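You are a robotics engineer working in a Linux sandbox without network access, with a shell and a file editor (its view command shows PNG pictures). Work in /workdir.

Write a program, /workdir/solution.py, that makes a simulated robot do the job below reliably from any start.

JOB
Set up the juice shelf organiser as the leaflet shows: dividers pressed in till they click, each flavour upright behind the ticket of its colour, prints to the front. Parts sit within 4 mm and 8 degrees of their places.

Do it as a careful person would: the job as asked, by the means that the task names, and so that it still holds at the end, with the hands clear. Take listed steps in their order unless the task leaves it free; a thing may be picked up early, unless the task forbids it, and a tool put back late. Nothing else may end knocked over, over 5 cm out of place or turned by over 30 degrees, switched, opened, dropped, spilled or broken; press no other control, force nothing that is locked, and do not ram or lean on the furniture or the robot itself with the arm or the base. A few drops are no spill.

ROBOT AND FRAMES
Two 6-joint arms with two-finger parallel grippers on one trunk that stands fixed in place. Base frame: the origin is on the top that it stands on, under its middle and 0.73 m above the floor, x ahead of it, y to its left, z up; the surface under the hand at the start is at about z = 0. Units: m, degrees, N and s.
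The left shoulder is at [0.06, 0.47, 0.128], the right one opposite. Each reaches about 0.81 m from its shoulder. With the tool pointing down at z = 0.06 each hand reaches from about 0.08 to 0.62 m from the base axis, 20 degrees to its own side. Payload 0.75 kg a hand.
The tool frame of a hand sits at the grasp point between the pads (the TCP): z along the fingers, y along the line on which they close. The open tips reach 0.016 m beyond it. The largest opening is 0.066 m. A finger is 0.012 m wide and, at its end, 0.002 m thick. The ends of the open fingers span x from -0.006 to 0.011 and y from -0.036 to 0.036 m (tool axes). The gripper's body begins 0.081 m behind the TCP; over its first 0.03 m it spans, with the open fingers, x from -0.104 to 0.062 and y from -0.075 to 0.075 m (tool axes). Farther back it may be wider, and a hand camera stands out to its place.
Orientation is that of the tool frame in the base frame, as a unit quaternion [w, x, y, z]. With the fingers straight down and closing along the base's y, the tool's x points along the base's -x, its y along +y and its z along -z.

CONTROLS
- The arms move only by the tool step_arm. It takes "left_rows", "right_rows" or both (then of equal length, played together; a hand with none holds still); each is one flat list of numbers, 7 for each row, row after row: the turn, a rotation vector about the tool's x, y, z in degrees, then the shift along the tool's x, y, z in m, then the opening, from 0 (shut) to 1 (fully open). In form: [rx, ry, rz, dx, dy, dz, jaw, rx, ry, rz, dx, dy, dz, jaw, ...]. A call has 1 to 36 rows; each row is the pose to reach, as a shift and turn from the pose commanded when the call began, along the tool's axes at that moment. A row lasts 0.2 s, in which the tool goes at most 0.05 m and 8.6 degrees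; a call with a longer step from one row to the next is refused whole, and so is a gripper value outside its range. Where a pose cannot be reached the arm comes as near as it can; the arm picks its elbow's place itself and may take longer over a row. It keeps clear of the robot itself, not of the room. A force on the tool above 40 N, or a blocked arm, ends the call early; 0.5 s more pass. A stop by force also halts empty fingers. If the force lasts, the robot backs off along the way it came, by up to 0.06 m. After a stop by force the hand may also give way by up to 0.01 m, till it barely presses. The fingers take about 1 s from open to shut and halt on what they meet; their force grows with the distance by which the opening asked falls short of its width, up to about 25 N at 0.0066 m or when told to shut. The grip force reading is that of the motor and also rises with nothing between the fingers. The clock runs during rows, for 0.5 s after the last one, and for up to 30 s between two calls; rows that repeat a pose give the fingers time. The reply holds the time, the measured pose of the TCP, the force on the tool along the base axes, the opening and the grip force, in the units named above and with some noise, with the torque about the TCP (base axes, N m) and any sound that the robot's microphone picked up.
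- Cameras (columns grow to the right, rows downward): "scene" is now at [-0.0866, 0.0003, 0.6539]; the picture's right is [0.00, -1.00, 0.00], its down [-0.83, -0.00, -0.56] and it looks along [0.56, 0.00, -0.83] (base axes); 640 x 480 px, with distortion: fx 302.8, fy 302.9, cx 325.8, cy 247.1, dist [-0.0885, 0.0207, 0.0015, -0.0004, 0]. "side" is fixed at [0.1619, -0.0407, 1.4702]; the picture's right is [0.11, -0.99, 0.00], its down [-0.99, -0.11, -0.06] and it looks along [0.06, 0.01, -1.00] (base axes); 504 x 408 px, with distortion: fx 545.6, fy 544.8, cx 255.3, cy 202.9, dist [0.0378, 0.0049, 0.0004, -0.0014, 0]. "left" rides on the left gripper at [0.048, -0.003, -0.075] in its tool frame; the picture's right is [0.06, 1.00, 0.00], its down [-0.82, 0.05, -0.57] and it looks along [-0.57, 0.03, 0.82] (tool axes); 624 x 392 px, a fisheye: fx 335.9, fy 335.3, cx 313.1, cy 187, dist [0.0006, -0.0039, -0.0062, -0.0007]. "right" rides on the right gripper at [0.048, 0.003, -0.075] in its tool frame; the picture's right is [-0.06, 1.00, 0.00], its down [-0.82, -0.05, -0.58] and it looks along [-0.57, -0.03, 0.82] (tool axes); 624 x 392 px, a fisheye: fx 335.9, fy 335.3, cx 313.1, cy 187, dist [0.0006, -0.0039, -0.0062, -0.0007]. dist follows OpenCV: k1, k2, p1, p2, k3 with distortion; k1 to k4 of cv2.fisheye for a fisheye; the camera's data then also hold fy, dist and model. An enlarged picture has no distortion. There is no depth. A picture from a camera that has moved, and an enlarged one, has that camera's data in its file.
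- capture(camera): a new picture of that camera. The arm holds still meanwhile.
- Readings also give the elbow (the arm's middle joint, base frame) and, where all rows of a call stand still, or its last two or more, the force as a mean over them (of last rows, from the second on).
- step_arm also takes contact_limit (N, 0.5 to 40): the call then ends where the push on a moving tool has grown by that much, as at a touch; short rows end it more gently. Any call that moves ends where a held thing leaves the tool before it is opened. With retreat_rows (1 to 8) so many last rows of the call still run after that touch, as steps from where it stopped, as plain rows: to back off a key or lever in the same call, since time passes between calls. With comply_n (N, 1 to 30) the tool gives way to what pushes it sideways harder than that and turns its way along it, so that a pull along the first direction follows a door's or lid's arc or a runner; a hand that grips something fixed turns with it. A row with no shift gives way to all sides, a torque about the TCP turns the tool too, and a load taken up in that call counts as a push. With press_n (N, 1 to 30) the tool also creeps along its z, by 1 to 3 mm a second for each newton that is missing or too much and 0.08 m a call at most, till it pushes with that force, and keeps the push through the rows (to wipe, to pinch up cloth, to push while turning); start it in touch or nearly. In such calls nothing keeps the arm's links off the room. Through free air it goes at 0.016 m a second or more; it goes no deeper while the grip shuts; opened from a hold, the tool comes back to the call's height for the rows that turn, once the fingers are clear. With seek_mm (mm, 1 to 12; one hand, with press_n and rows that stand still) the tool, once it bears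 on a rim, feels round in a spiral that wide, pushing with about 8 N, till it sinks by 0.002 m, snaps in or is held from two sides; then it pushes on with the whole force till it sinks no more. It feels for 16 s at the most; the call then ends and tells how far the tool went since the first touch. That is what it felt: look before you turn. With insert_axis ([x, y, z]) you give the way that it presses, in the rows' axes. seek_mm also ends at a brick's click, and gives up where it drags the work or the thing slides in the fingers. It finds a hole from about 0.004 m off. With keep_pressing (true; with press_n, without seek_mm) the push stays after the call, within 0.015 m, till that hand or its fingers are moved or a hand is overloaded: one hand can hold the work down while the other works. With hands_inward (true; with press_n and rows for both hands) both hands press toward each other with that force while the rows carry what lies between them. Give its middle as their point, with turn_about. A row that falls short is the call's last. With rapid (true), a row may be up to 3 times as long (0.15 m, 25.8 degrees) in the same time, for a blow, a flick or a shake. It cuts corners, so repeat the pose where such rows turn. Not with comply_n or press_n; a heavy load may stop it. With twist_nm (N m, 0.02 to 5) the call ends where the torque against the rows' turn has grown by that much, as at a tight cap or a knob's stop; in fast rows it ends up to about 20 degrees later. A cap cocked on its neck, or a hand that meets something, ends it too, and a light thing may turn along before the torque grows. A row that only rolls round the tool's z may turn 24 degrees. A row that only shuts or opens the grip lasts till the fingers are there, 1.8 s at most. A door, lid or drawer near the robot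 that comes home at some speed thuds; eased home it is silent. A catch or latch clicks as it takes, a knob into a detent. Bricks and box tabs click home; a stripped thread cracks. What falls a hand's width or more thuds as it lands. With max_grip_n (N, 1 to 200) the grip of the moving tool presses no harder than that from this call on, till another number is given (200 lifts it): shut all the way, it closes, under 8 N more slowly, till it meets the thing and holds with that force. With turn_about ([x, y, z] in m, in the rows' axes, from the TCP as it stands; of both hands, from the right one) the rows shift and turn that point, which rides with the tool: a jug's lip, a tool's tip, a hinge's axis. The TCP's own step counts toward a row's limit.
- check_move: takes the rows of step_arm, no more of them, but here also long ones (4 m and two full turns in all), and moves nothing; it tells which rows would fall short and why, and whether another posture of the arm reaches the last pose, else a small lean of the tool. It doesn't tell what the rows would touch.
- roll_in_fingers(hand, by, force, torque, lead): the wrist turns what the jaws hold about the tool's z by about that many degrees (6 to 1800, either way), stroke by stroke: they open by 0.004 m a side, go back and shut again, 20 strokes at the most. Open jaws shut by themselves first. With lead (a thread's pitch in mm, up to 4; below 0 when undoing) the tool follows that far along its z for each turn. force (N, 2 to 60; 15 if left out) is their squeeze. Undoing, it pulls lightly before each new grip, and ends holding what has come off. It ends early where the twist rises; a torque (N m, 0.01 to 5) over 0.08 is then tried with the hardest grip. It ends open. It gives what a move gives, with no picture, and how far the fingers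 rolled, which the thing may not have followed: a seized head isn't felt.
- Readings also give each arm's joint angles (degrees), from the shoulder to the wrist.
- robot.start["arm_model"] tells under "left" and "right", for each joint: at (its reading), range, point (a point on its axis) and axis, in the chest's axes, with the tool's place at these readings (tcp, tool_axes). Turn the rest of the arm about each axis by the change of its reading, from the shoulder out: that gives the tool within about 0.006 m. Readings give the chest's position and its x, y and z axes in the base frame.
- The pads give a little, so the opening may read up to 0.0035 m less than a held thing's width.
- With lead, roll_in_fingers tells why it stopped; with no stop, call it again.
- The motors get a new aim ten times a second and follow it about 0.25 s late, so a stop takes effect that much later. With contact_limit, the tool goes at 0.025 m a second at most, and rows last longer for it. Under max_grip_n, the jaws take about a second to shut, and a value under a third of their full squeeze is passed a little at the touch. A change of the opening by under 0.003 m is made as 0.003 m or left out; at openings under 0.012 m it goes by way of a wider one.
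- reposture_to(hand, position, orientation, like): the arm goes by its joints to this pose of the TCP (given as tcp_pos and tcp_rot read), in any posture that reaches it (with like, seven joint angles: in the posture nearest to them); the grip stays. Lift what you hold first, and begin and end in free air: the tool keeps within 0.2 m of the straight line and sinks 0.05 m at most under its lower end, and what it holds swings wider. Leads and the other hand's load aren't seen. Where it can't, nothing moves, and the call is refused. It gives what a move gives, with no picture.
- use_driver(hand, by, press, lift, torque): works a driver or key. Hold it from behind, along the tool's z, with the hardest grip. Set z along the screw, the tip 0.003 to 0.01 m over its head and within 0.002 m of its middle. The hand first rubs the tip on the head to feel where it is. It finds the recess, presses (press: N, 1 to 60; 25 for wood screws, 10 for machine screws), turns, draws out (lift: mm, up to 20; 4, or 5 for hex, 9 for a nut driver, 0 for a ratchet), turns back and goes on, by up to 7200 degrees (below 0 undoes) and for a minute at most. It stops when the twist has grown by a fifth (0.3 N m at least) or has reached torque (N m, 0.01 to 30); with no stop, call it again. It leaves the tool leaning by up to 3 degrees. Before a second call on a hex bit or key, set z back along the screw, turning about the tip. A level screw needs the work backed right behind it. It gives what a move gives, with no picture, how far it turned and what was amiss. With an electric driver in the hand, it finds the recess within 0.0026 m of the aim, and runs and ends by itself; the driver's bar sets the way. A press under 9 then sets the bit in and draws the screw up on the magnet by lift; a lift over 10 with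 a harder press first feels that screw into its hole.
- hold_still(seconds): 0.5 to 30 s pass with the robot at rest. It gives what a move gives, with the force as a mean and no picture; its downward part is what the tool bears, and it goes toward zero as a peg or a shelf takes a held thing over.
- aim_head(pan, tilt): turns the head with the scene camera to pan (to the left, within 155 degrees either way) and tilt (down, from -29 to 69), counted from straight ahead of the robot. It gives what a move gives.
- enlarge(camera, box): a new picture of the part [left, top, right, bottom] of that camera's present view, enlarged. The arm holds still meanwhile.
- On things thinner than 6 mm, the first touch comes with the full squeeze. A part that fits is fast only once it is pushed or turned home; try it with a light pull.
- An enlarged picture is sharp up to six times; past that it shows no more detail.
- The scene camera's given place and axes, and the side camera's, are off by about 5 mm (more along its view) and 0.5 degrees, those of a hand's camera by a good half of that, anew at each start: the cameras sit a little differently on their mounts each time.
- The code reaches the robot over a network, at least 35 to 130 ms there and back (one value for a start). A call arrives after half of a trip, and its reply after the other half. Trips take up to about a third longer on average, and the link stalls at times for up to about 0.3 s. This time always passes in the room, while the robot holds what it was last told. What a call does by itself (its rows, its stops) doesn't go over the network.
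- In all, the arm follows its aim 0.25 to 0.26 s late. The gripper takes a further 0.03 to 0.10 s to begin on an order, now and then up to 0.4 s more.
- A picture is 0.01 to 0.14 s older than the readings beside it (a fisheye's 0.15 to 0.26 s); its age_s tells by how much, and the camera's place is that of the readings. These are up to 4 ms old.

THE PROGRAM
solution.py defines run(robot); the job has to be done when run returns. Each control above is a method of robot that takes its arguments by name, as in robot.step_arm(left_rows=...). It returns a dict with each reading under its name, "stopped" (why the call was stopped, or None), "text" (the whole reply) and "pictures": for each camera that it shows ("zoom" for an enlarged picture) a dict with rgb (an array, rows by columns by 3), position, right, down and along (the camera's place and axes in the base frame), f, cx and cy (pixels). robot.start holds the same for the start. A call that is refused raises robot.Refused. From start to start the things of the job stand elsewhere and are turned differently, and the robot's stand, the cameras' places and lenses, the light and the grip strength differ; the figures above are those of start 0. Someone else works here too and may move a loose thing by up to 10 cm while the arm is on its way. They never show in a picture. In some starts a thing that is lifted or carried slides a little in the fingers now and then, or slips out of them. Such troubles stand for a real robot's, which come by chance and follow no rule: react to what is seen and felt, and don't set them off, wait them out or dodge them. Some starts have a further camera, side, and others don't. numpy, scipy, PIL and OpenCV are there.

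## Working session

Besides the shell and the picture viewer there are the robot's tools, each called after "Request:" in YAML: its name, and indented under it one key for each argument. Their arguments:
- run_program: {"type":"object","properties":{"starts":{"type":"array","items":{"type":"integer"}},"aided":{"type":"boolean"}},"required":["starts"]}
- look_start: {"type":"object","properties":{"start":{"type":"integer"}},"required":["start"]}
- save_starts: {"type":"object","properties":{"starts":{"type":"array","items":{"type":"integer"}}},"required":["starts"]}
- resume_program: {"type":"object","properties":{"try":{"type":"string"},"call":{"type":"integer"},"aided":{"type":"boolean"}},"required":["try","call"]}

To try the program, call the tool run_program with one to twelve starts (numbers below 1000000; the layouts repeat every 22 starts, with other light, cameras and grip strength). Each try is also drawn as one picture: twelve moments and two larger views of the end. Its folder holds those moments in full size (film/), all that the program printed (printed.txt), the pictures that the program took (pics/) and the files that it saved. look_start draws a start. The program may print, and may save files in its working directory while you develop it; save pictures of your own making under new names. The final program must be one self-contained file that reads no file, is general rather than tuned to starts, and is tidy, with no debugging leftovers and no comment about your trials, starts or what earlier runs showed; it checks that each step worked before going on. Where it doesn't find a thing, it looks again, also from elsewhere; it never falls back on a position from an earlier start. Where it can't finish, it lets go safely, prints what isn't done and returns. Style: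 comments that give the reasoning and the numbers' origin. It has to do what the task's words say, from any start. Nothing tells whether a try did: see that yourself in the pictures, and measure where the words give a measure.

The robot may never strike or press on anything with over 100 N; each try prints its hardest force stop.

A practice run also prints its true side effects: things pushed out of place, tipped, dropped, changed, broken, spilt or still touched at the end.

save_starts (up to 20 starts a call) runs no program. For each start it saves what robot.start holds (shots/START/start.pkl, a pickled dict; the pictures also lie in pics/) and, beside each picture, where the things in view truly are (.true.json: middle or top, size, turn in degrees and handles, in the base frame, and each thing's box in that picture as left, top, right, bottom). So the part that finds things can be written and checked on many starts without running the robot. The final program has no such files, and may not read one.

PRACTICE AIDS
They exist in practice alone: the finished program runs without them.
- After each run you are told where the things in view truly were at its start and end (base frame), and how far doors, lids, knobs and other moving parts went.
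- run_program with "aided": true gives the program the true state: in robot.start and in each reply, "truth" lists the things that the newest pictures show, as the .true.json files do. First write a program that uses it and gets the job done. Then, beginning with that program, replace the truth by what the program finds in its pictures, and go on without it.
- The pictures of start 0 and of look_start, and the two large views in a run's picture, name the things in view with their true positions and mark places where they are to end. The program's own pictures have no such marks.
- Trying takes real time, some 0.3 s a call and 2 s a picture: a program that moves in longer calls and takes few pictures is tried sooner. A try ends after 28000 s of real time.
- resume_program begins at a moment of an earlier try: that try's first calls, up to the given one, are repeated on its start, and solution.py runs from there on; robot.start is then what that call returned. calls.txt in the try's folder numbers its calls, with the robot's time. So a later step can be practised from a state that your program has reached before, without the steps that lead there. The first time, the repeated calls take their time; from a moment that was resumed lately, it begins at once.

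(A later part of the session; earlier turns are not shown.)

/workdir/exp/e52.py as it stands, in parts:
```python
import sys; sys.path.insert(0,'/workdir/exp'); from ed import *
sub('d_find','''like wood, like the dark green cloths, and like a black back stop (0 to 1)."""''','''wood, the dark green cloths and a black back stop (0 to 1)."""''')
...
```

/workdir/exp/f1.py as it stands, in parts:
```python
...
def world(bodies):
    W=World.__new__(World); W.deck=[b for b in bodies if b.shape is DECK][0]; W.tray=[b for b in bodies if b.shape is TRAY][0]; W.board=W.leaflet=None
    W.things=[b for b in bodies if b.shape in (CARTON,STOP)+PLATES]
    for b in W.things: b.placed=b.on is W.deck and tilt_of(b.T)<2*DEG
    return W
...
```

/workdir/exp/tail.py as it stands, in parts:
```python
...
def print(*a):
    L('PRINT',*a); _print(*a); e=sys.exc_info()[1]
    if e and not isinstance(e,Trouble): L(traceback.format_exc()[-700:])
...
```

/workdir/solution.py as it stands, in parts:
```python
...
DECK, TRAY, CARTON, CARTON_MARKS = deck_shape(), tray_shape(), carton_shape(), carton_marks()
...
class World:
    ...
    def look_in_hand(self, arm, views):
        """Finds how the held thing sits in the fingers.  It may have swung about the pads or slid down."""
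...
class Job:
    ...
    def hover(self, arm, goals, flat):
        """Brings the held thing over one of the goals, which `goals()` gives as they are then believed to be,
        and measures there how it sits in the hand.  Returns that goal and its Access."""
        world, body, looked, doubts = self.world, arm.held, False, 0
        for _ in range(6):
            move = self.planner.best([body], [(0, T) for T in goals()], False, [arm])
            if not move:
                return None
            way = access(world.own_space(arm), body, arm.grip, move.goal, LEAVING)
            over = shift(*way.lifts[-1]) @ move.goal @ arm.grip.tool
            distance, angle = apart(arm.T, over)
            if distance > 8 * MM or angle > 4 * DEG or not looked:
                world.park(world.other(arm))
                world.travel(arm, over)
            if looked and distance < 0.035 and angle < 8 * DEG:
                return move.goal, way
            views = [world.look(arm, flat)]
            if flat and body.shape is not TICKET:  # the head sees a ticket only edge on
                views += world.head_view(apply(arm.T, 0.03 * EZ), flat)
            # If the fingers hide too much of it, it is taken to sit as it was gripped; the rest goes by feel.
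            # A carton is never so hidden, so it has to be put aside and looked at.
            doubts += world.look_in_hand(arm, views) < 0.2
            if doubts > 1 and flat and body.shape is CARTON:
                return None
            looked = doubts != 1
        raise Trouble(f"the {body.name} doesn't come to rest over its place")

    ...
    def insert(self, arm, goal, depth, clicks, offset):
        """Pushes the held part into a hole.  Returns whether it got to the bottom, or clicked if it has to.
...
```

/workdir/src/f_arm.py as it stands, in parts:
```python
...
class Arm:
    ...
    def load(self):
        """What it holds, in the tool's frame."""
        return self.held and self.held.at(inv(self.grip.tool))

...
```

```bash
cd /workdir && ./py - <<'E'
import cv2,numpy as np
ims=[]
for n in (614,624,635,647,648,649,827,841,851,864,866,868,870,872,874):
    im=cv2.resize(cv2.imread('runs/042_start111/pics/%03d_zoom.png'%n),(270,270),interpolation=cv2.INTER_AREA); cv2.putText(im,str(n),(4,18),0,.6,(0,255,255),2); ims.append(im)
cv2.imwrite('v/a.jpg',np.vstack([np.hstack(ims[i:i+5]) for i in range(0,15,5)]))
E
```

```text
(no output)
```

View /workdir/v/a.jpg

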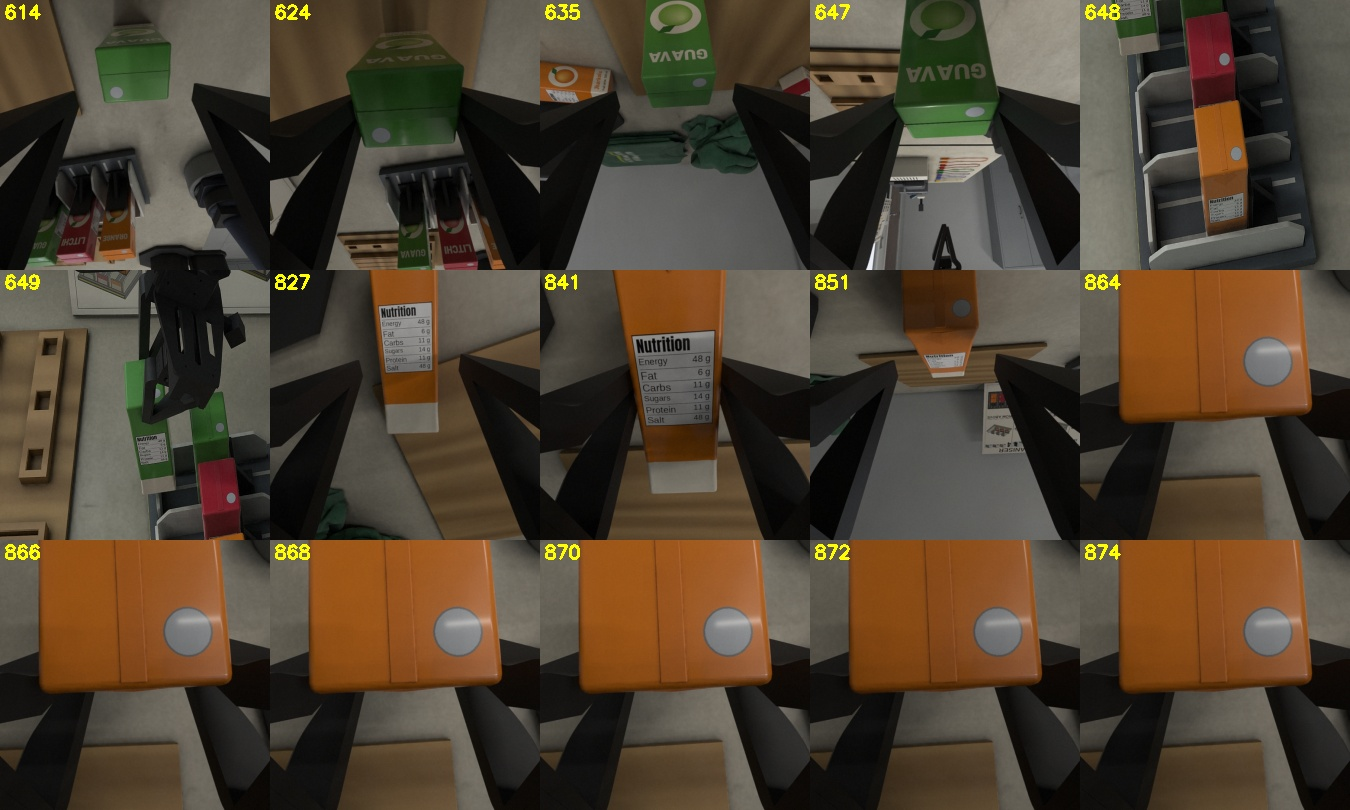

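```bash
cd /workdir && python3 - <<'E'
import sys; sys.path.insert(0,'/workdir/exp'); from ed import *
sub('j_work','''            doubts += world.look_in_hand(arm, views) < 0.2
            if doubts > 1 and flat and body.shape is CARTON:
                return None
            looked = doubts != 1
''','''            seen = world.look_in_hand(arm, views) > 0.2
            doubts += not seen
            if doubts > 1 and flat and body.shape is CARTON:
                return None
            looked = seen or doubts > 1
''')
E
diff -r src_bak_042 src | grep '^>' | cut -c3-; cat src/*.py > solution.py && cp -r src src_bak_048 && ./py -c "compile(open('solution.py').read(),'s','exec')" && python3 exp/unused.py | head -1
```

```text
        for body in sorted(self.things, key=lambda b: b.shape is not CARTON):
            # In the deck, the head sees a ticket only edge on, and a stray carton may hide the other parts there.
            stray = any(b.shape is CARTON and (b in self.missing or b.on is self.deck and not b.placed)
                        for b in self.things + self.missing)
            unseen = body.on is self.deck and (body.shape is TICKET or stray and body.placed and body.shape is not CARTON)
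            if not unseen and seen_share(view, body, others) > 0.35:
                    for row, y, back in (("back", -1, 0.6), ("front", -41, -0.3)) for x, name in zip(LANES, lanes)]
            seen = world.look_in_hand(arm, views) > 0.2
            doubts += not seen
            looked = seen or doubts > 1
        if flat and (inv(flat.T) @ goal)[1, 3] < -0.02:
            # In the front row, the foot passes 4 mm behind the ticket's top edge, 34 mm up, and would ride over
            # that at a touch.  So it is swung 2 mm back, where it can only slide down the other carton's face.
            over = goal @ shift(0, 2 * MM, 40 * MM) @ turn(EX, 1.3 * DEG) @ arm.grip.tool
            arm.edge_to(over)
            arm.settle(over)
                if self.has_swung(arm, self.world.look(arm, flat)):
                    return None
    def has_swung(self, arm, view):
        """Whether the held carton has caught on something and no longer sits as it did.  Lifted, it will swing back."""
        grip = arm.grip
        share = self.world.look_in_hand(arm, [view])
        seen, arm.grip = arm.grip, grip
        return share < 0.15 or apart(seen.tool, grip.tool)[1] > 8 * DEG

        views = ([world.look(arm, world.deck)] if arm else []) + world.head_view(body.middle, world.deck)
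        if not views:
            return 0
    def inspect(self):
        """Has the head measure each carton again, since later moves may have pushed it.  A hand checks any in doubt."""
        for seat in self.seats[-6:]:
            body = seat.part
            if self.sight(None, seat, body) < 0.3 or seat.error(self.world.deck, body)[0] > 3.7 * MM:
                seat.part = None
                self.check(seat, body)

        for later in self.seats[self.seats.index(seat):] if seat.shape is CARTON and not held else ():
            if later.part and seat.suits(later.part):  # the front carton has to come out for the back one
                body, later.part = later.part, None
                return self.set_aside(body)
                    if not self.to_do():
                        self.inspect()
unused [('run', 3134)]
```

Request:
run_program:
  starts: [118,119,120,121]

```text
start 118: the program ran to its end; ended at 1435 s after 661 calls; force stops 0; side effects: none; picture: runs/048_start118/film.png
truly, at the start (base frame, m): lane deck middle [0.272, 0.015, 0.008], turned 69.0 degrees; back stop middle [0.333, 0.206, 0.036], turned -147.0 degrees; back stop middle [0.466, 0.319, 0.042], turned -94.0 degrees; back stop middle [0.41, 0.501, 0.036], turned -60.0 degrees; guava shelf ticket middle [0.265, 0.28, 0.031], turned -90.0 degrees; litchi shelf ticket middle [0.265, 0.43, 0.031], turned -90.0 degrees; orange shelf ticket middle [0.265, 0.355, 0.031], turned -90.0 degrees; guava drink carton middle [0.144, -0.249, 0.019], turned 119.0 degrees; litchi drink carton middle [0.294, -0.393, 0.068], turned 83.0 degrees; orange drink carton middle [0.129, -0.325, 0.024], turned -3.0 degrees; guava drink carton middle [0.5, -0.294, 0.068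], turned -92.0 degrees; litchi drink carton middle [0.349, -0.274, 0.068], turned -66.0 degrees; orange drink carton middle [0.402, -0.178, 0.068], turned -122.0 degrees; lane divider middle [0.435, 0.46, 0.034], turned -90.0 degrees; lane divider middle [0.435, 0.424, 0.034], turned -90.0 degrees; lane divider middle [0.435, 0.388, 0.034], turned -90.0 degrees
truly, at the end (base frame, m): lane deck middle [0.229, 0.006, 0.008], turned 168.0 degrees; back stop middle [0.157, -0.014, 0.042], turned 168.0 degrees; back stop middle [0.286, -0.042, 0.042], turned 168.0 degrees; back stop middle [0.222, -0.029, 0.042], turned 168.0 degrees; guava shelf ticket middle [0.307, 0.057, 0.027], turned 168.0 degrees; litchi shelf ticket middle [0.243, 0.072, 0.027], turned 168.0 degrees; orange shelf ticket middle [0.179, 0.086, 0.027], turned 168.0 degrees; guava drink carton middle [0.302, 0.033, 0.076], turned 168.0 degrees; litchi drink carton middle [0.229, 0.006, 0.076], turned 168.0 degrees; orange drink carton middle [0.174, 0.063, 0.076], turned 168.0 degrees; guava drink carton middle [0.293, -0.007, 0.076], turned 168.0 degrees; litchi drink carton middle [0.238, 0.044, 0.076], turned 168.0 degrees; orange drink carton middle [0.164, 0.022, 0.076], turned 167.0 degrees; lane divider middle [0.197, 0.013, 0.03], turned 168.0 degrees; lane divider middle [0.262, -0.001, 0.03], turned 168.0 degrees; lane divider middle [0.326, -0.015, 0.03], turned 168.0 degrees
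The organiser is set up.

start 119: the program ran to its end; ended at 859 s after 416 calls; force stops 0; side effects: none; picture: runs/048_start119/film.png
truly, at the start (base frame, m): lane deck middle [0.275, 0.034, 0.008], turned -7.0 degrees; back stop middle [0.463, 0.257, 0.044], turned -19.0 degrees; back stop middle [0.306, 0.145, 0.024], turned -37.0 degrees; back stop middle [0.254, 0.297, 0.026], turned 58.0 degrees; guava shelf ticket middle [0.215, 0.23, 0.031], turned -90.0 degrees; litchi shelf ticket middle [0.215, 0.38, 0.031], turned -90.0 degrees; orange shelf ticket middle [0.214, 0.305, 0.031], turned -90.0 degrees; guava drink carton middle [0.076, -0.312, 0.06], turned -148.0 degrees; litchi drink carton middle [0.222, -0.217, 0.068], turned -106.0 degrees; orange drink carton middle [0.114, -0.242, 0.06], turned -174.0 degrees; guava drink carton middle [0.549, -0.266, 0.024], turned 29.0 degrees; litchi drink carton middle [0.325, -0.188, 0.068], turned -48.0 degrees; orange drink carton middle [0.296, -0.423, 0.068], turned -153.0 degrees; lane divider middle [0.385, 0.41, 0.034], turned -90.0 degrees; lane divider middle [0.385, 0.374, 0.034], turned -90.0 degrees; lane divider middle [0.385, 0.338, 0.034], turned -90.0 degrees
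truly, at the end (base frame, m): lane deck middle [0.227, 0.041, 0.008], turned 1.0 degrees; back stop middle [0.227, 0.076, 0.042], turned 1.0 degrees; back stop middle [0.16, 0.075, 0.042], turned 1.0 degrees; back stop middle [0.465, 0.066, 0.023], turned 34.0 degrees; guava shelf ticket middle [0.215, 0.23, 0.031], turned -90.0 degrees; litchi shelf ticket middle [0.215, 0.38, 0.031], turned -90.0 degrees; orange shelf ticket middle [0.214, 0.305, 0.031], turned -90.0 degrees; guava drink carton middle [0.076, -0.312, 0.06], turned -148.0 degrees; litchi drink carton middle [0.222, -0.217, 0.068], turned -106.0 degrees; orange drink carton middle [0.114, -0.242, 0.06], turned -174.0 degrees; guava drink carton middle [0.549, -0.266, 0.024], turned 29.0 degrees; litchi drink carton middle [0.325, -0.188, 0.068], turned -48.0 degrees; orange drink carton middle [0.296, -0.423, 0.068], turned -153.0 degrees; lane divider middle [0.326, 0.043, 0.03], turned 1.0 degrees; lane divider middle [0.26, 0.042, 0.03], turned -179.0 degrees; lane divider middle [0.194, 0.04, 0.03], turned -179.0 degrees
Looking again: stopped in row 7 (right hand): the held thing left the tool; the commanded pose is now the measured one
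Looking again: no way to take the back stop
Looking again: no way to take the back stop
Looking again: no way to take the back stop
Looking again: no way to take the back stop
Looking again: no way to take the back stop
Looking again: no way to take the back stop
Looking again: no way to take the back stop
Looking again: no way to take the back stop
Not done: back stop, guava ticket, litchi ticket, orange ticket, back guava carton, back litchi carton, back orange carton, front guava carton, front litchi carton, front orange carton

start 120: the program ran to its end; ended at 1465 s after 663 calls; force stops 0; side effects: none; picture: runs/048_start120/film.png
truly, at the start (base frame, m): lane deck middle [0.339, -0.04, 0.008], turned -31.0 degrees; back stop middle [0.343, 0.236, 0.044], turned -180.0 degrees; back stop middle [0.495, 0.227, 0.044], turned -171.0 degrees; back stop middle [0.395, 0.076, 0.005], turned 176.0 degrees; guava shelf ticket middle [0.251, 0.21, 0.031], turned -94.0 degrees; litchi shelf ticket middle [0.262, 0.36, 0.031], turned -94.0 degrees; orange shelf ticket middle [0.257, 0.285, 0.031], turned -94.0 degrees; guava drink carton middle [0.269, -0.323, 0.068], turned 95.0 degrees; litchi drink carton middle [0.16, -0.348, 0.06], turned -135.0 degrees; orange drink carton middle [0.273, -0.166, 0.024], turned 97.0 degrees; guava drink carton middle [0.598, -0.36, 0.019], turned 103.0 degrees; litchi drink carton middle [0.5, -0.145, 0.019], turned 21.0 degrees; orange drink carton middle [0.407, -0.338, 0.068], turned 153.0 degrees; lane divider middle [0.434, 0.377, 0.034], turned -94.0 degrees; lane divider middle [0.431, 0.341, 0.034], turned -94.0 degrees; lane divider middle [0.429, 0.305, 0.034], turned -94.0 degrees
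truly, at the end (base frame, m): lane deck middle [0.229, 0.039, 0.008], turned 1.0 degrees; back stop middle [0.228, 0.075, 0.042], turned 1.0 degrees; back stop middle [0.294, 0.076, 0.042], turned 1.0 degrees; back stop middle [0.162, 0.073, 0.042], turned 1.0 degrees; guava shelf ticket middle [0.164, -0.028, 0.027], turned 1.0 degrees; litchi shelf ticket middle [0.23, -0.027, 0.027], turned 1.0 degrees; orange shelf ticket middle [0.296, -0.027, 0.027], turned 1.0 degrees; guava drink carton middle [0.165, 0.036, 0.076], turned 1.0 degrees; litchi drink carton middle [0.229, 0.039, 0.076], turned 1.0 degrees; orange drink carton middle [0.297, -0.003, 0.076], turned 2.0 degrees; guava drink carton middle [0.165, -0.004, 0.076], turned 1.0 degrees; litchi drink carton middle [0.231, -0.001, 0.076], turned 1.0 degrees; orange drink carton middle [0.293, 0.04, 0.076], turned 1.0 degrees; lane divider middle [0.328, 0.041, 0.03], turned 1.0 degrees; lane divider middle [0.262, 0.04, 0.03], turned 1.0 degrees; lane divider middle [0.196, 0.039, 0.03], turned -179.0 degrees
The organiser is set up.

start 121: the program ran to its end; ended at 1376 s after 627 calls; force stops 0; side effects: none; picture: runs/048_start121/film.png
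truly, at the start (base frame, m): lane deck middle [0.287, -0.06, 0.008], turned 84.0 degrees; back stop middle [0.372, 0.258, 0.045], turned 32.0 degrees; back stop middle [0.495, 0.201, 0.018], turned 118.0 degrees; back stop middle [0.274, 0.258, 0.045], turned -51.0 degrees; guava shelf ticket middle [0.215, 0.23, 0.031], turned -90.0 degrees; litchi shelf ticket middle [0.215, 0.38, 0.031], turned -90.0 degrees; orange shelf ticket middle [0.215, 0.305, 0.031], turned -90.0 degrees; guava drink carton middle [0.107, -0.24, 0.06], turned 10.0 degrees; litchi drink carton middle [0.209, -0.379, 0.068], turned 3.0 degrees; orange drink carton middle [0.255, -0.315, 0.068], turned 43.0 degrees; guava drink carton middle [0.297, -0.554, 0.028], turned 92.0 degrees; litchi drink carton middle [0.425, -0.233, 0.068], turned 117.0 degrees; orange drink carton middle [0.422, -0.347, 0.068], turned -151.0 degrees; lane divider middle [0.385, 0.41, 0.034], turned -90.0 degrees; lane divider middle [0.385, 0.374, 0.034], turned -90.0 degrees; lane divider middle [0.385, 0.338, 0.034], turned -90.0 degrees
truly, at the end (base frame, m): lane deck middle [0.231, -0.014, 0.008], turned 168.0 degrees; back stop middle [0.223, -0.048, 0.042], turned 168.0 degrees; back stop middle [0.159, -0.034, 0.042], turned 168.0 degrees; back stop middle [0.288, -0.063, 0.042], turned 167.0 degrees; guava shelf ticket middle [0.31, 0.037, 0.027], turned 168.0 degrees; litchi shelf ticket middle [0.246, 0.052, 0.027], turned 168.0 degrees; orange shelf ticket middle [0.181, 0.065, 0.027], turned 167.0 degrees; guava drink carton middle [0.295, -0.028, 0.076], turned 167.0 degrees; litchi drink carton middle [0.232, -0.011, 0.076], turned 167.0 degrees; orange drink carton middle [0.176, 0.043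, 0.076], turned 167.0 degrees; guava drink carton middle [0.303, 0.013, 0.076], turned 168.0 degrees; litchi drink carton middle [0.239, 0.028, 0.076], turned 168.0 degrees; orange drink carton middle [0.166, 0.003, 0.076], turned 166.0 degrees; lane divider middle [0.135, 0.007, 0.03], turned 167.0 degrees; lane divider middle [0.199, -0.007, 0.03], turned 167.0 degrees; lane divider middle [0.264, -0.021, 0.03], turned 168.0 degrees
Looking again: stopped in row 8 (right hand): the held thing left the tool; the commanded pose is now the measured one
The organiser is set up.
```

```bash
cd /workdir && ./ck <<'E'
118 229 6 168 302 33 168 229 6 168 174 63 168 293 -7 168 238 44 168 164 22 167
120 229 39 1 165 36 1 229 39 1 297 -3 2 165 -4 1 231 -1 1 293 40 1
121 231 -14 167.6 295 -28 167 232 -11 167 176 43 167 303 13 168 239 28 168 166 3 166
E
python3 - <<'E'
rows=[l.split() for l in open('/workdir/runs/048_start119/calls.txt') if l[0].isdigit()]
print(' '.join(r[0]+r[3][0] for r in rows[225:330]))
E
ls runs/048_start119/pics | grep png | sed 's/_zoom.png//' | awk '$1+0>250 && $1+0<400' | tr '\n' ' '
```

```text
118 -66/-41:0.6mm,0d 0/-1:1.0mm,0d 66/-41:3.3mm,0d -66/-1:0.8mm,0d 0/-41:2.2mm,0d 66/-1:1.5mm,1d
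120 -66/-1:2.1mm,0d 0/-1:1.0mm,0d 66/-41:2.5mm,1d -66/-41:1.5mm,0d 0/-41:1.6mm,0d 66/-1:2.2mm,0d
121 -66/-1:1.0mm,1d 0/-1:2.2mm,1d 66/-41:2.9mm,1d -66/-41:1.7mm,0d 0/-41:2.1mm,0d 66/-1:2.0mm,2d
226e 227s 228s 229e 230c 231s 232s 233s 234s 235s 236s 237s 238s 239s 240e 241e 242s 243s 244s 245s 246s 247s 248s 249e 250e 251s 252e 253c 254s 255s 256s 257s 258s 259s 260s 261s 262s 263e 264s 265e 266s 267s 268s 269s 270s 271s 272s 273s 274s 275s 276s 277e 278c 279s 280s 281s 282s 283s 284s 285s 286s 287s 288s 289r 290e 291e 292e 293e 294e 295e 296e 297e 298e 299e 300e 301e 302s 303e 304s 305e 306e 307e 308e 309e 310e 311e 312e 313e 314e 315e 316e 317e 318e 319e 320e 321e 322e 323e 324e 325e 326e 327e 328e 329e 330e
251 260 261 265 277 278 286 287 289 301 303 316 330 331 332 333 334 335 336 337 338 339 340 341 344 346 347 348 349 350 351 352 353 354 355 356 357 358 359 360 361 362 363 364 365 366 367 368 369 370 372 373 374 375 376 377 378 379 380 381 382 384 387 389 392 393 394 395 396 397 398 399 
```

View /workdir/runs/048_start119/film.png

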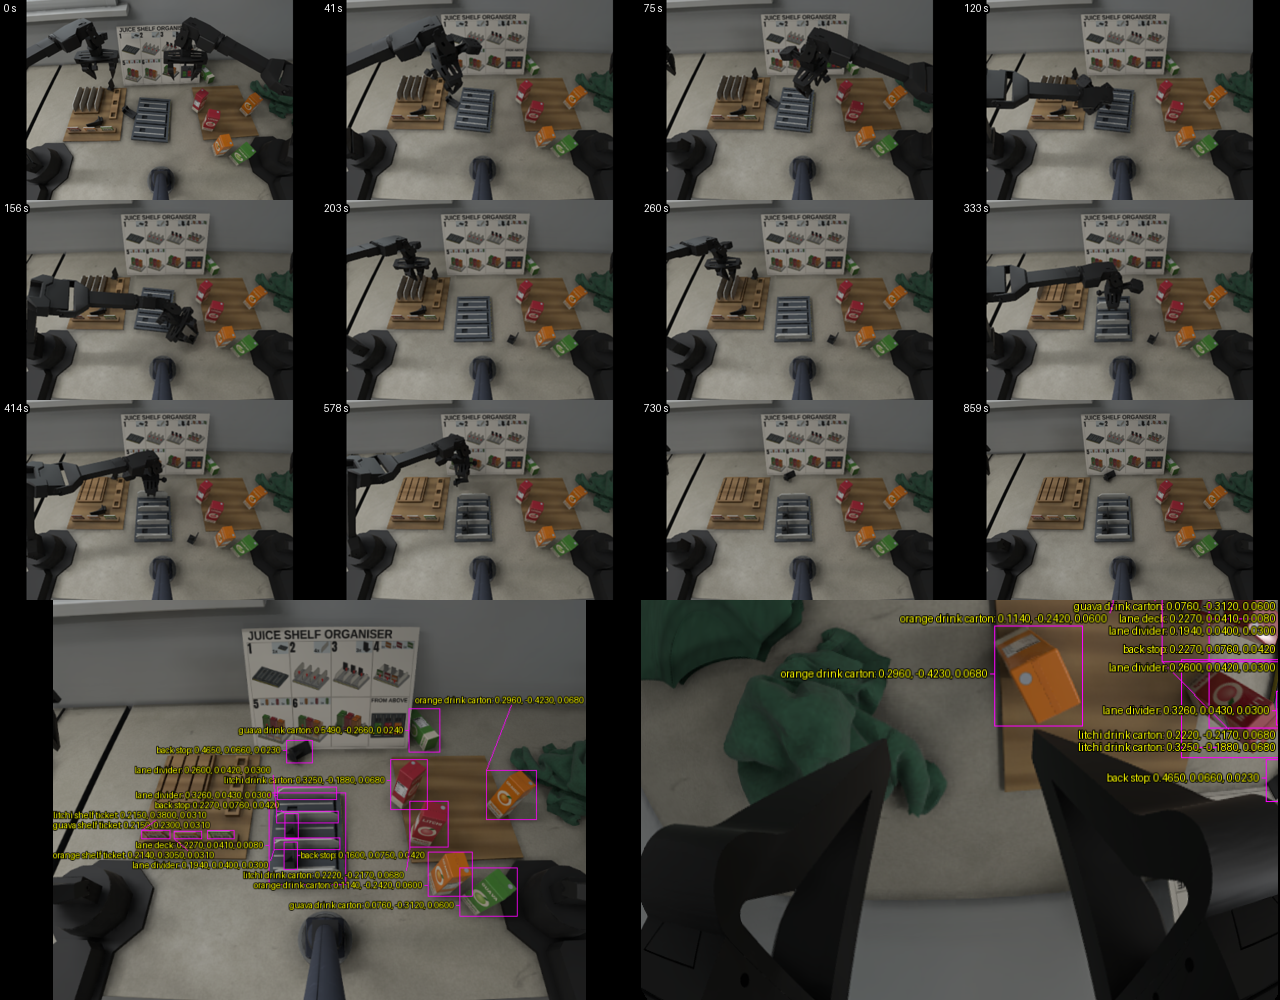

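```bash
cd /workdir && ./py - <<'E'
import cv2,numpy as np,json
ims=[]
for n in (289,301,303,316,344,384,387,389):
    f='runs/048_start119/pics/%03d_zoom.png'%n
    im=cv2.resize((255*(cv2.imread(f)/255.)**.6).astype(np.uint8),(340,340),interpolation=cv2.INTER_AREA); cv2.putText(im,str(n),(4,18),0,.6,(0,255,255),2); ims.append(im)
    print(n,np.round(json.load(open(f[:-3]+'json'))['position'],3))
cv2.imwrite('v/a.jpg',np.vstack([np.hstack(ims[i:i+4]) for i in range(0,8,4)]))
E
sed -n 276,291p runs/048_start119/calls.txt | tr '\n' ';'; sed -n 1,80p src/c_parts.py | grep -n -i -A9 "^STOP\|^LEAFLET\|^WALL"; grep -n "^def hand_bodies" -B32 -A10 src/*.py | cut -d- -f3- 
```

```text
289 [0.23  0.317 0.17 ]
301 [0.414 0.072 0.156]
303 [0.414 0.039 0.158]
316 [ 0.411 -0.042  0.067]
344 [0.368 0.006 0.107]
384 [ 0.577 -0.196  0.333]
387 [0.32  0.37  0.298]
389 [0.24  0.088 0.304]
276 607.9 s step_arm;277 607.9 s enlarge;278 609.2 s check_move;279 611.6 s step_arm;280 613.8 s step_arm;281 616.0 s step_arm;282 618.1 s step_arm;283 620.3 s step_arm;284 622.3 s step_arm;285 623.7 s step_arm;286 626.0 s step_arm;287 628.4 s step_arm;288 634.7 s step_arm;289 635.4 s reposture_to;290 635.5 s enlarge;291 635.6 s enlarge;def loads(q, payload=0.0):
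    """The moments of the links' weights on each joint, in kg m."""
    upper, fore, wrist, tool = links(q)
    elbow, centre = fore[:3, 3], apply(tool, -HAND * EZ)
    masses = ((elbow / 2, 0.8), ((elbow + centre) / 2, 0.8), (apply(tool, (-0.02, 0, -0.11)), 0.9),
              (tool[:3, 3], payload))
    hinges = ((0 * EZ, EZ), (0 * EZ, upper[:3, 1]), (elbow, upper[:3, 1]), (centre, fore[:3, 2]),
              (centre, wrist[:3, 1]), (centre, tool[:3, 2]))
    out = np.zeros(6)
    for k, (point, axis) in enumerate(hinges):
        lever = sum(mass * (place - point) for place, mass in masses[min(max(k - 1, 0), 2):])
        out[k] = lever[0] * axis[1] - lever[1] * axis[0]
    return out


def filled_in(path, step):
    return np.vstack([np.linspace(a, b, 2 + int(np.abs(b - a).max() / step))[:-1] for a, b in zip(path, path[1:])] +
                     [path[-1]])


def paced(path, speed):
    """The joint angles for each row along a path, at up to `speed` m/s and easing in and out."""
    fine = filled_in(path, 4 * DEG)
    tools = [links(q)[3] for q in fine]
    # In rows of 0.2 s; turning is paced as if the tool swung a point 0.27 m away.
    along = np.r_[0, np.cumsum([max(d, 0.27 * a) / (0.2 * speed) + 1e-9 for d, a in map(apart, tools, tools[1:])])]
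    count = math.ceil(along[-1]) + 3
    pace = np.minimum(np.minimum(np.arange(1, count + 1) / 2, (np.arange(count, 0, -1) / 4) ** 1.5), 1)
    stops = along[-1] * np.cumsum(pace) / pace.sum()
    return np.array([np.interp(stops, along, column) for column in fine.T]).T


src/f_arm.py:72:def hand_bodies(T, opening):
    fingers = [Body(FINGERS[side], T @ shift(y=side * opening / 2)) for side in (-1, 1)]
    return fingers + [Body(PALM, T, margin=3 * MM)]


class Arm:
    """One arm: where its tool truly is for given readings, and how to bring the readings to wanted values."""
    # How far the motors give under a moment (per kg m), and half of the dead band that friction makes.
    SAG = np.radians([0, 1.7, 0.85, 4, 4, 10])
    BAND = np.radians([0.12, 0.95, 0.4, 0.13, 0.2, 0.2])
    # Spreads of the unknowns: the joints' zeros, the shoulder's place and lean, the links' bending, the tool's seat.
```

View /workdir/v/a.jpg

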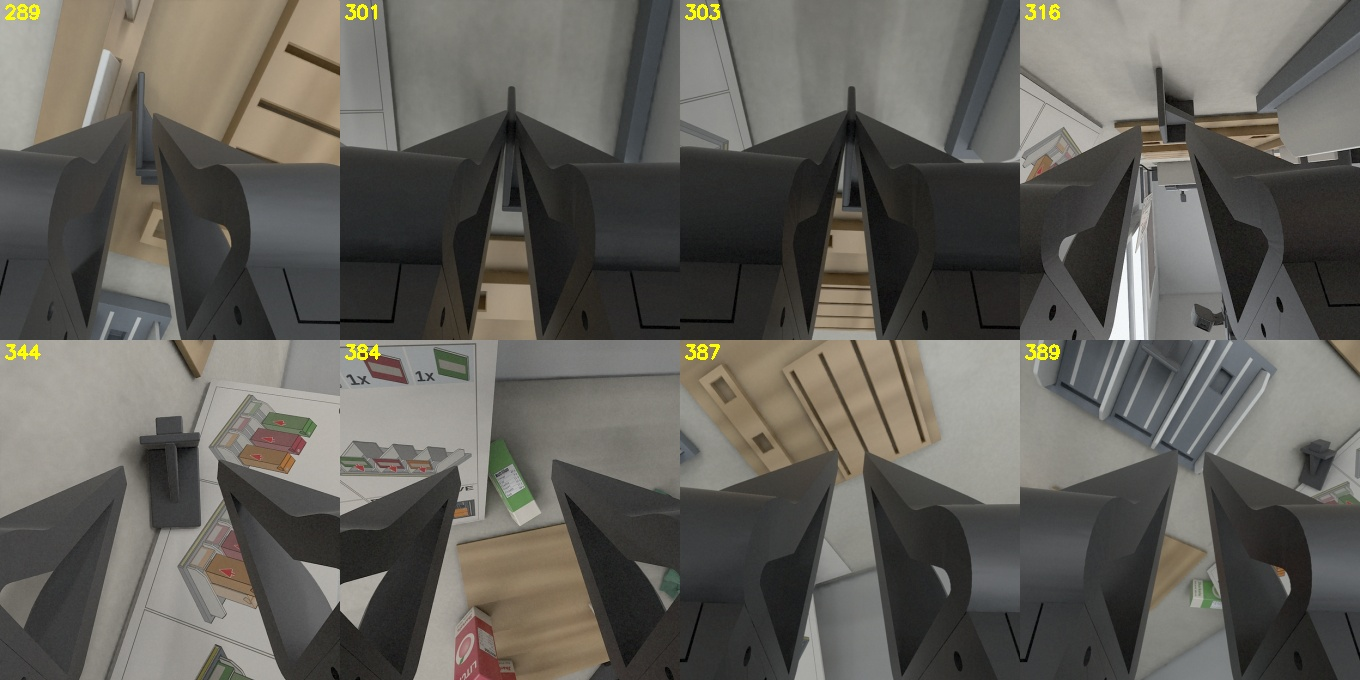

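```bash
cd /workdir && grep -n -i -B1 -A4 "^STOP = \|^LEAFLET = \|^WALL = \|^def leaflet_pose" src/c_parts.py src/d_find.py | cut -d- -f3- | cut -c1-150; grep -B12 -A1 "^PALM" src/f_arm.py | cut -c1-150; grep -n "^PADS" src/*.py; grep -A12 "^def face_ups" src/*.py | cut -d- -f2-; sed -n '/    def pull/,/def in_the_air/p' src/i_plan.py; grep -A8 "def own_space\|    def space" src/h_world.py; grep " snap" runs/041_start72/log.txt | awk '{printf "%s ",$1}'; grep " check" runs/041_start72/log.txt | awk '{printf "%s:%s ",$1,$4}'
```

```text
                      for part, xs, y in ((DIVIDER, RACK_SLOTS, 65), (TICKET, BAR_SLOTS, -105)) for x in xs])
14, -10, 10.5, 72.5, 1), block(-18, 18, -14, 14, 10.5, 15.5, 1),
              block(-8, 8, -11, 11, 0, 12, 1), prism(3, [(-11, 14), (12.3, 14), (12.3, 15.5), (-11, 55)], 0.7)],
             shade=-1)
# An A3 sheet; its dark rectangle is the view from above, with the lanes' colours in it.
1) +
                [line for x in (-150, 50) for line in frame_lines((x, 0, 74), (50.3, 0, 0), (0, 0, 65.5))] +
                frame_lines((150, 0, 74), (50.3, 0, 0), (0, 0, 65.5))[::2])
LEAFLET_LEAN = 30 * DEG
FINGERS = {side: finger_shape(side) for side in (-1, 1)}

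POST_FOOT, POST = Shape([column(53, 0, 45)]), Shape([column(22, 0, 600)])



src/d_find.py:169:def leaflet_pose(x, y, yaw):
    return flat_pose(x, y, 1.5 * MM, yaw) @ turn(EX, -LEAFLET_LEAN)


def find_leaflet(view, others):
src/f_arm.py:6:PADS = np.array([3.5, 0, 13]) * MM  # where the fingertips bear, in the tool's frame
src/d_find.py:def face_ups(shape):
    """The up directions of a thing that stands, or lies on a broad face of its hull."""
    hull = ConvexHull(np.vstack([solid.core for solid in shape.solids]))
    areas = {}
    for simplex, plane in zip(hull.simplices, hull.equations):
        a, b, c = hull.points[simplex]
        key = tuple(np.round(-plane[:3], 2) + 0.0)
        areas[key] = areas.get(key, 0) + np.linalg.norm(np.cross(b - a, c - a)) / 2
    return np.array([key for key, area in areas.items() if area > 450 * MM * MM or key[2] == 1])


@functools.lru_cache(maxsize=None)
def attitudes(shape):
    def pull(self, body, arms=None):
        """A Move that pulls a lying carton out by one end, for when the hand can't get at its middle, or None.
        That end is raised by 12 mm, to clear the board's edge, and the other end trails."""
        moves, up, others = [], 12 * MM * EZ, Pieces(self.world.bodies(body, self.world.board) + self.world.fixed)
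        for arm in arms or self.world.arms:
            space = self.world.own_space(arm, body)
            for grip in grips(CARTON):
                tool = body.T @ grip.tool
                end, lean = (apply(tool, PADS) - body.middle) * [1, 1, 0], math.acos(min(1, max(0, -tool[2, 2])))
                way = np.linalg.norm(end) > 0.03 and lean < 55 * DEG and access(space, body, grip, body.T, TAKING)
                for angle in (0, -25, 25) if way else ():
                    step = rot(EZ * angle * DEG) @ unit(end) * 0.06
                    path = [shift(*up + step * share) @ body.T for share in (0.3, 0.65, 1)]
                    if others.gap([body.at(T) for T in path]) > 0 and all(access(space, body, grip, T, TAKING) for T in path):
                        # A grip well clear of the guard, and one that the hand is turned for, will last through the next look.
                        cost = (self.toll(body, grip, way) + lean_cost(lean) + abs(angle) / 80 + self.failures[body, id(grip)] -
                                40 * space.arm_gap(arm.joints(tool), way.opening) + min(0.5, apart(arm.T, tool)[1]))
                        moves.append(Move(cost, arm, body, grip, shift(*step) @ body.T, way._replace(lifts=[up, up + step])))
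        return min(moves, key=lambda move: move.cost, default=None)

    def in_the_air(self, arm, poses, costs):
    def space(self, arm):
        doubt = 0 if arm.sightings else 0.02  # an arm that hasn't been measured yet is some degrees off
        return Space(arm, [Body(b.shape, b.T, margin=b.margin + doubt)
                           for b in self.bodies() + self.ghosts + self.fixed + self.other(arm).bodies()])

    def own_space(self, arm, *without):
        """The space that an arm will have when the other is parked."""
        return Space(arm, self.bodies(*without) + self.fixed + self.other(arm).bodies()[:1])

    def depth_in_cloth(self, bodies):
        points = np.vstack([apply(body.T, body.shape.rim) for body in bodies])
        return max(0, (lookup(self.cloth, cells_at(points)) - points[:, 2]).max())

    def move_flat(self, flat, T):
46 66 89 110 115 133 138 157 162 180 185 208 230 258 284 311 337 378 404 431 453 474 502 523 551 593 606 115:divider 138:divider 162:divider 185:divider 208:back 230:back 258:back 284:guava 311:litchi 337:orange 378:back 404:back 431:back 502:front 551:front 593:front 
```

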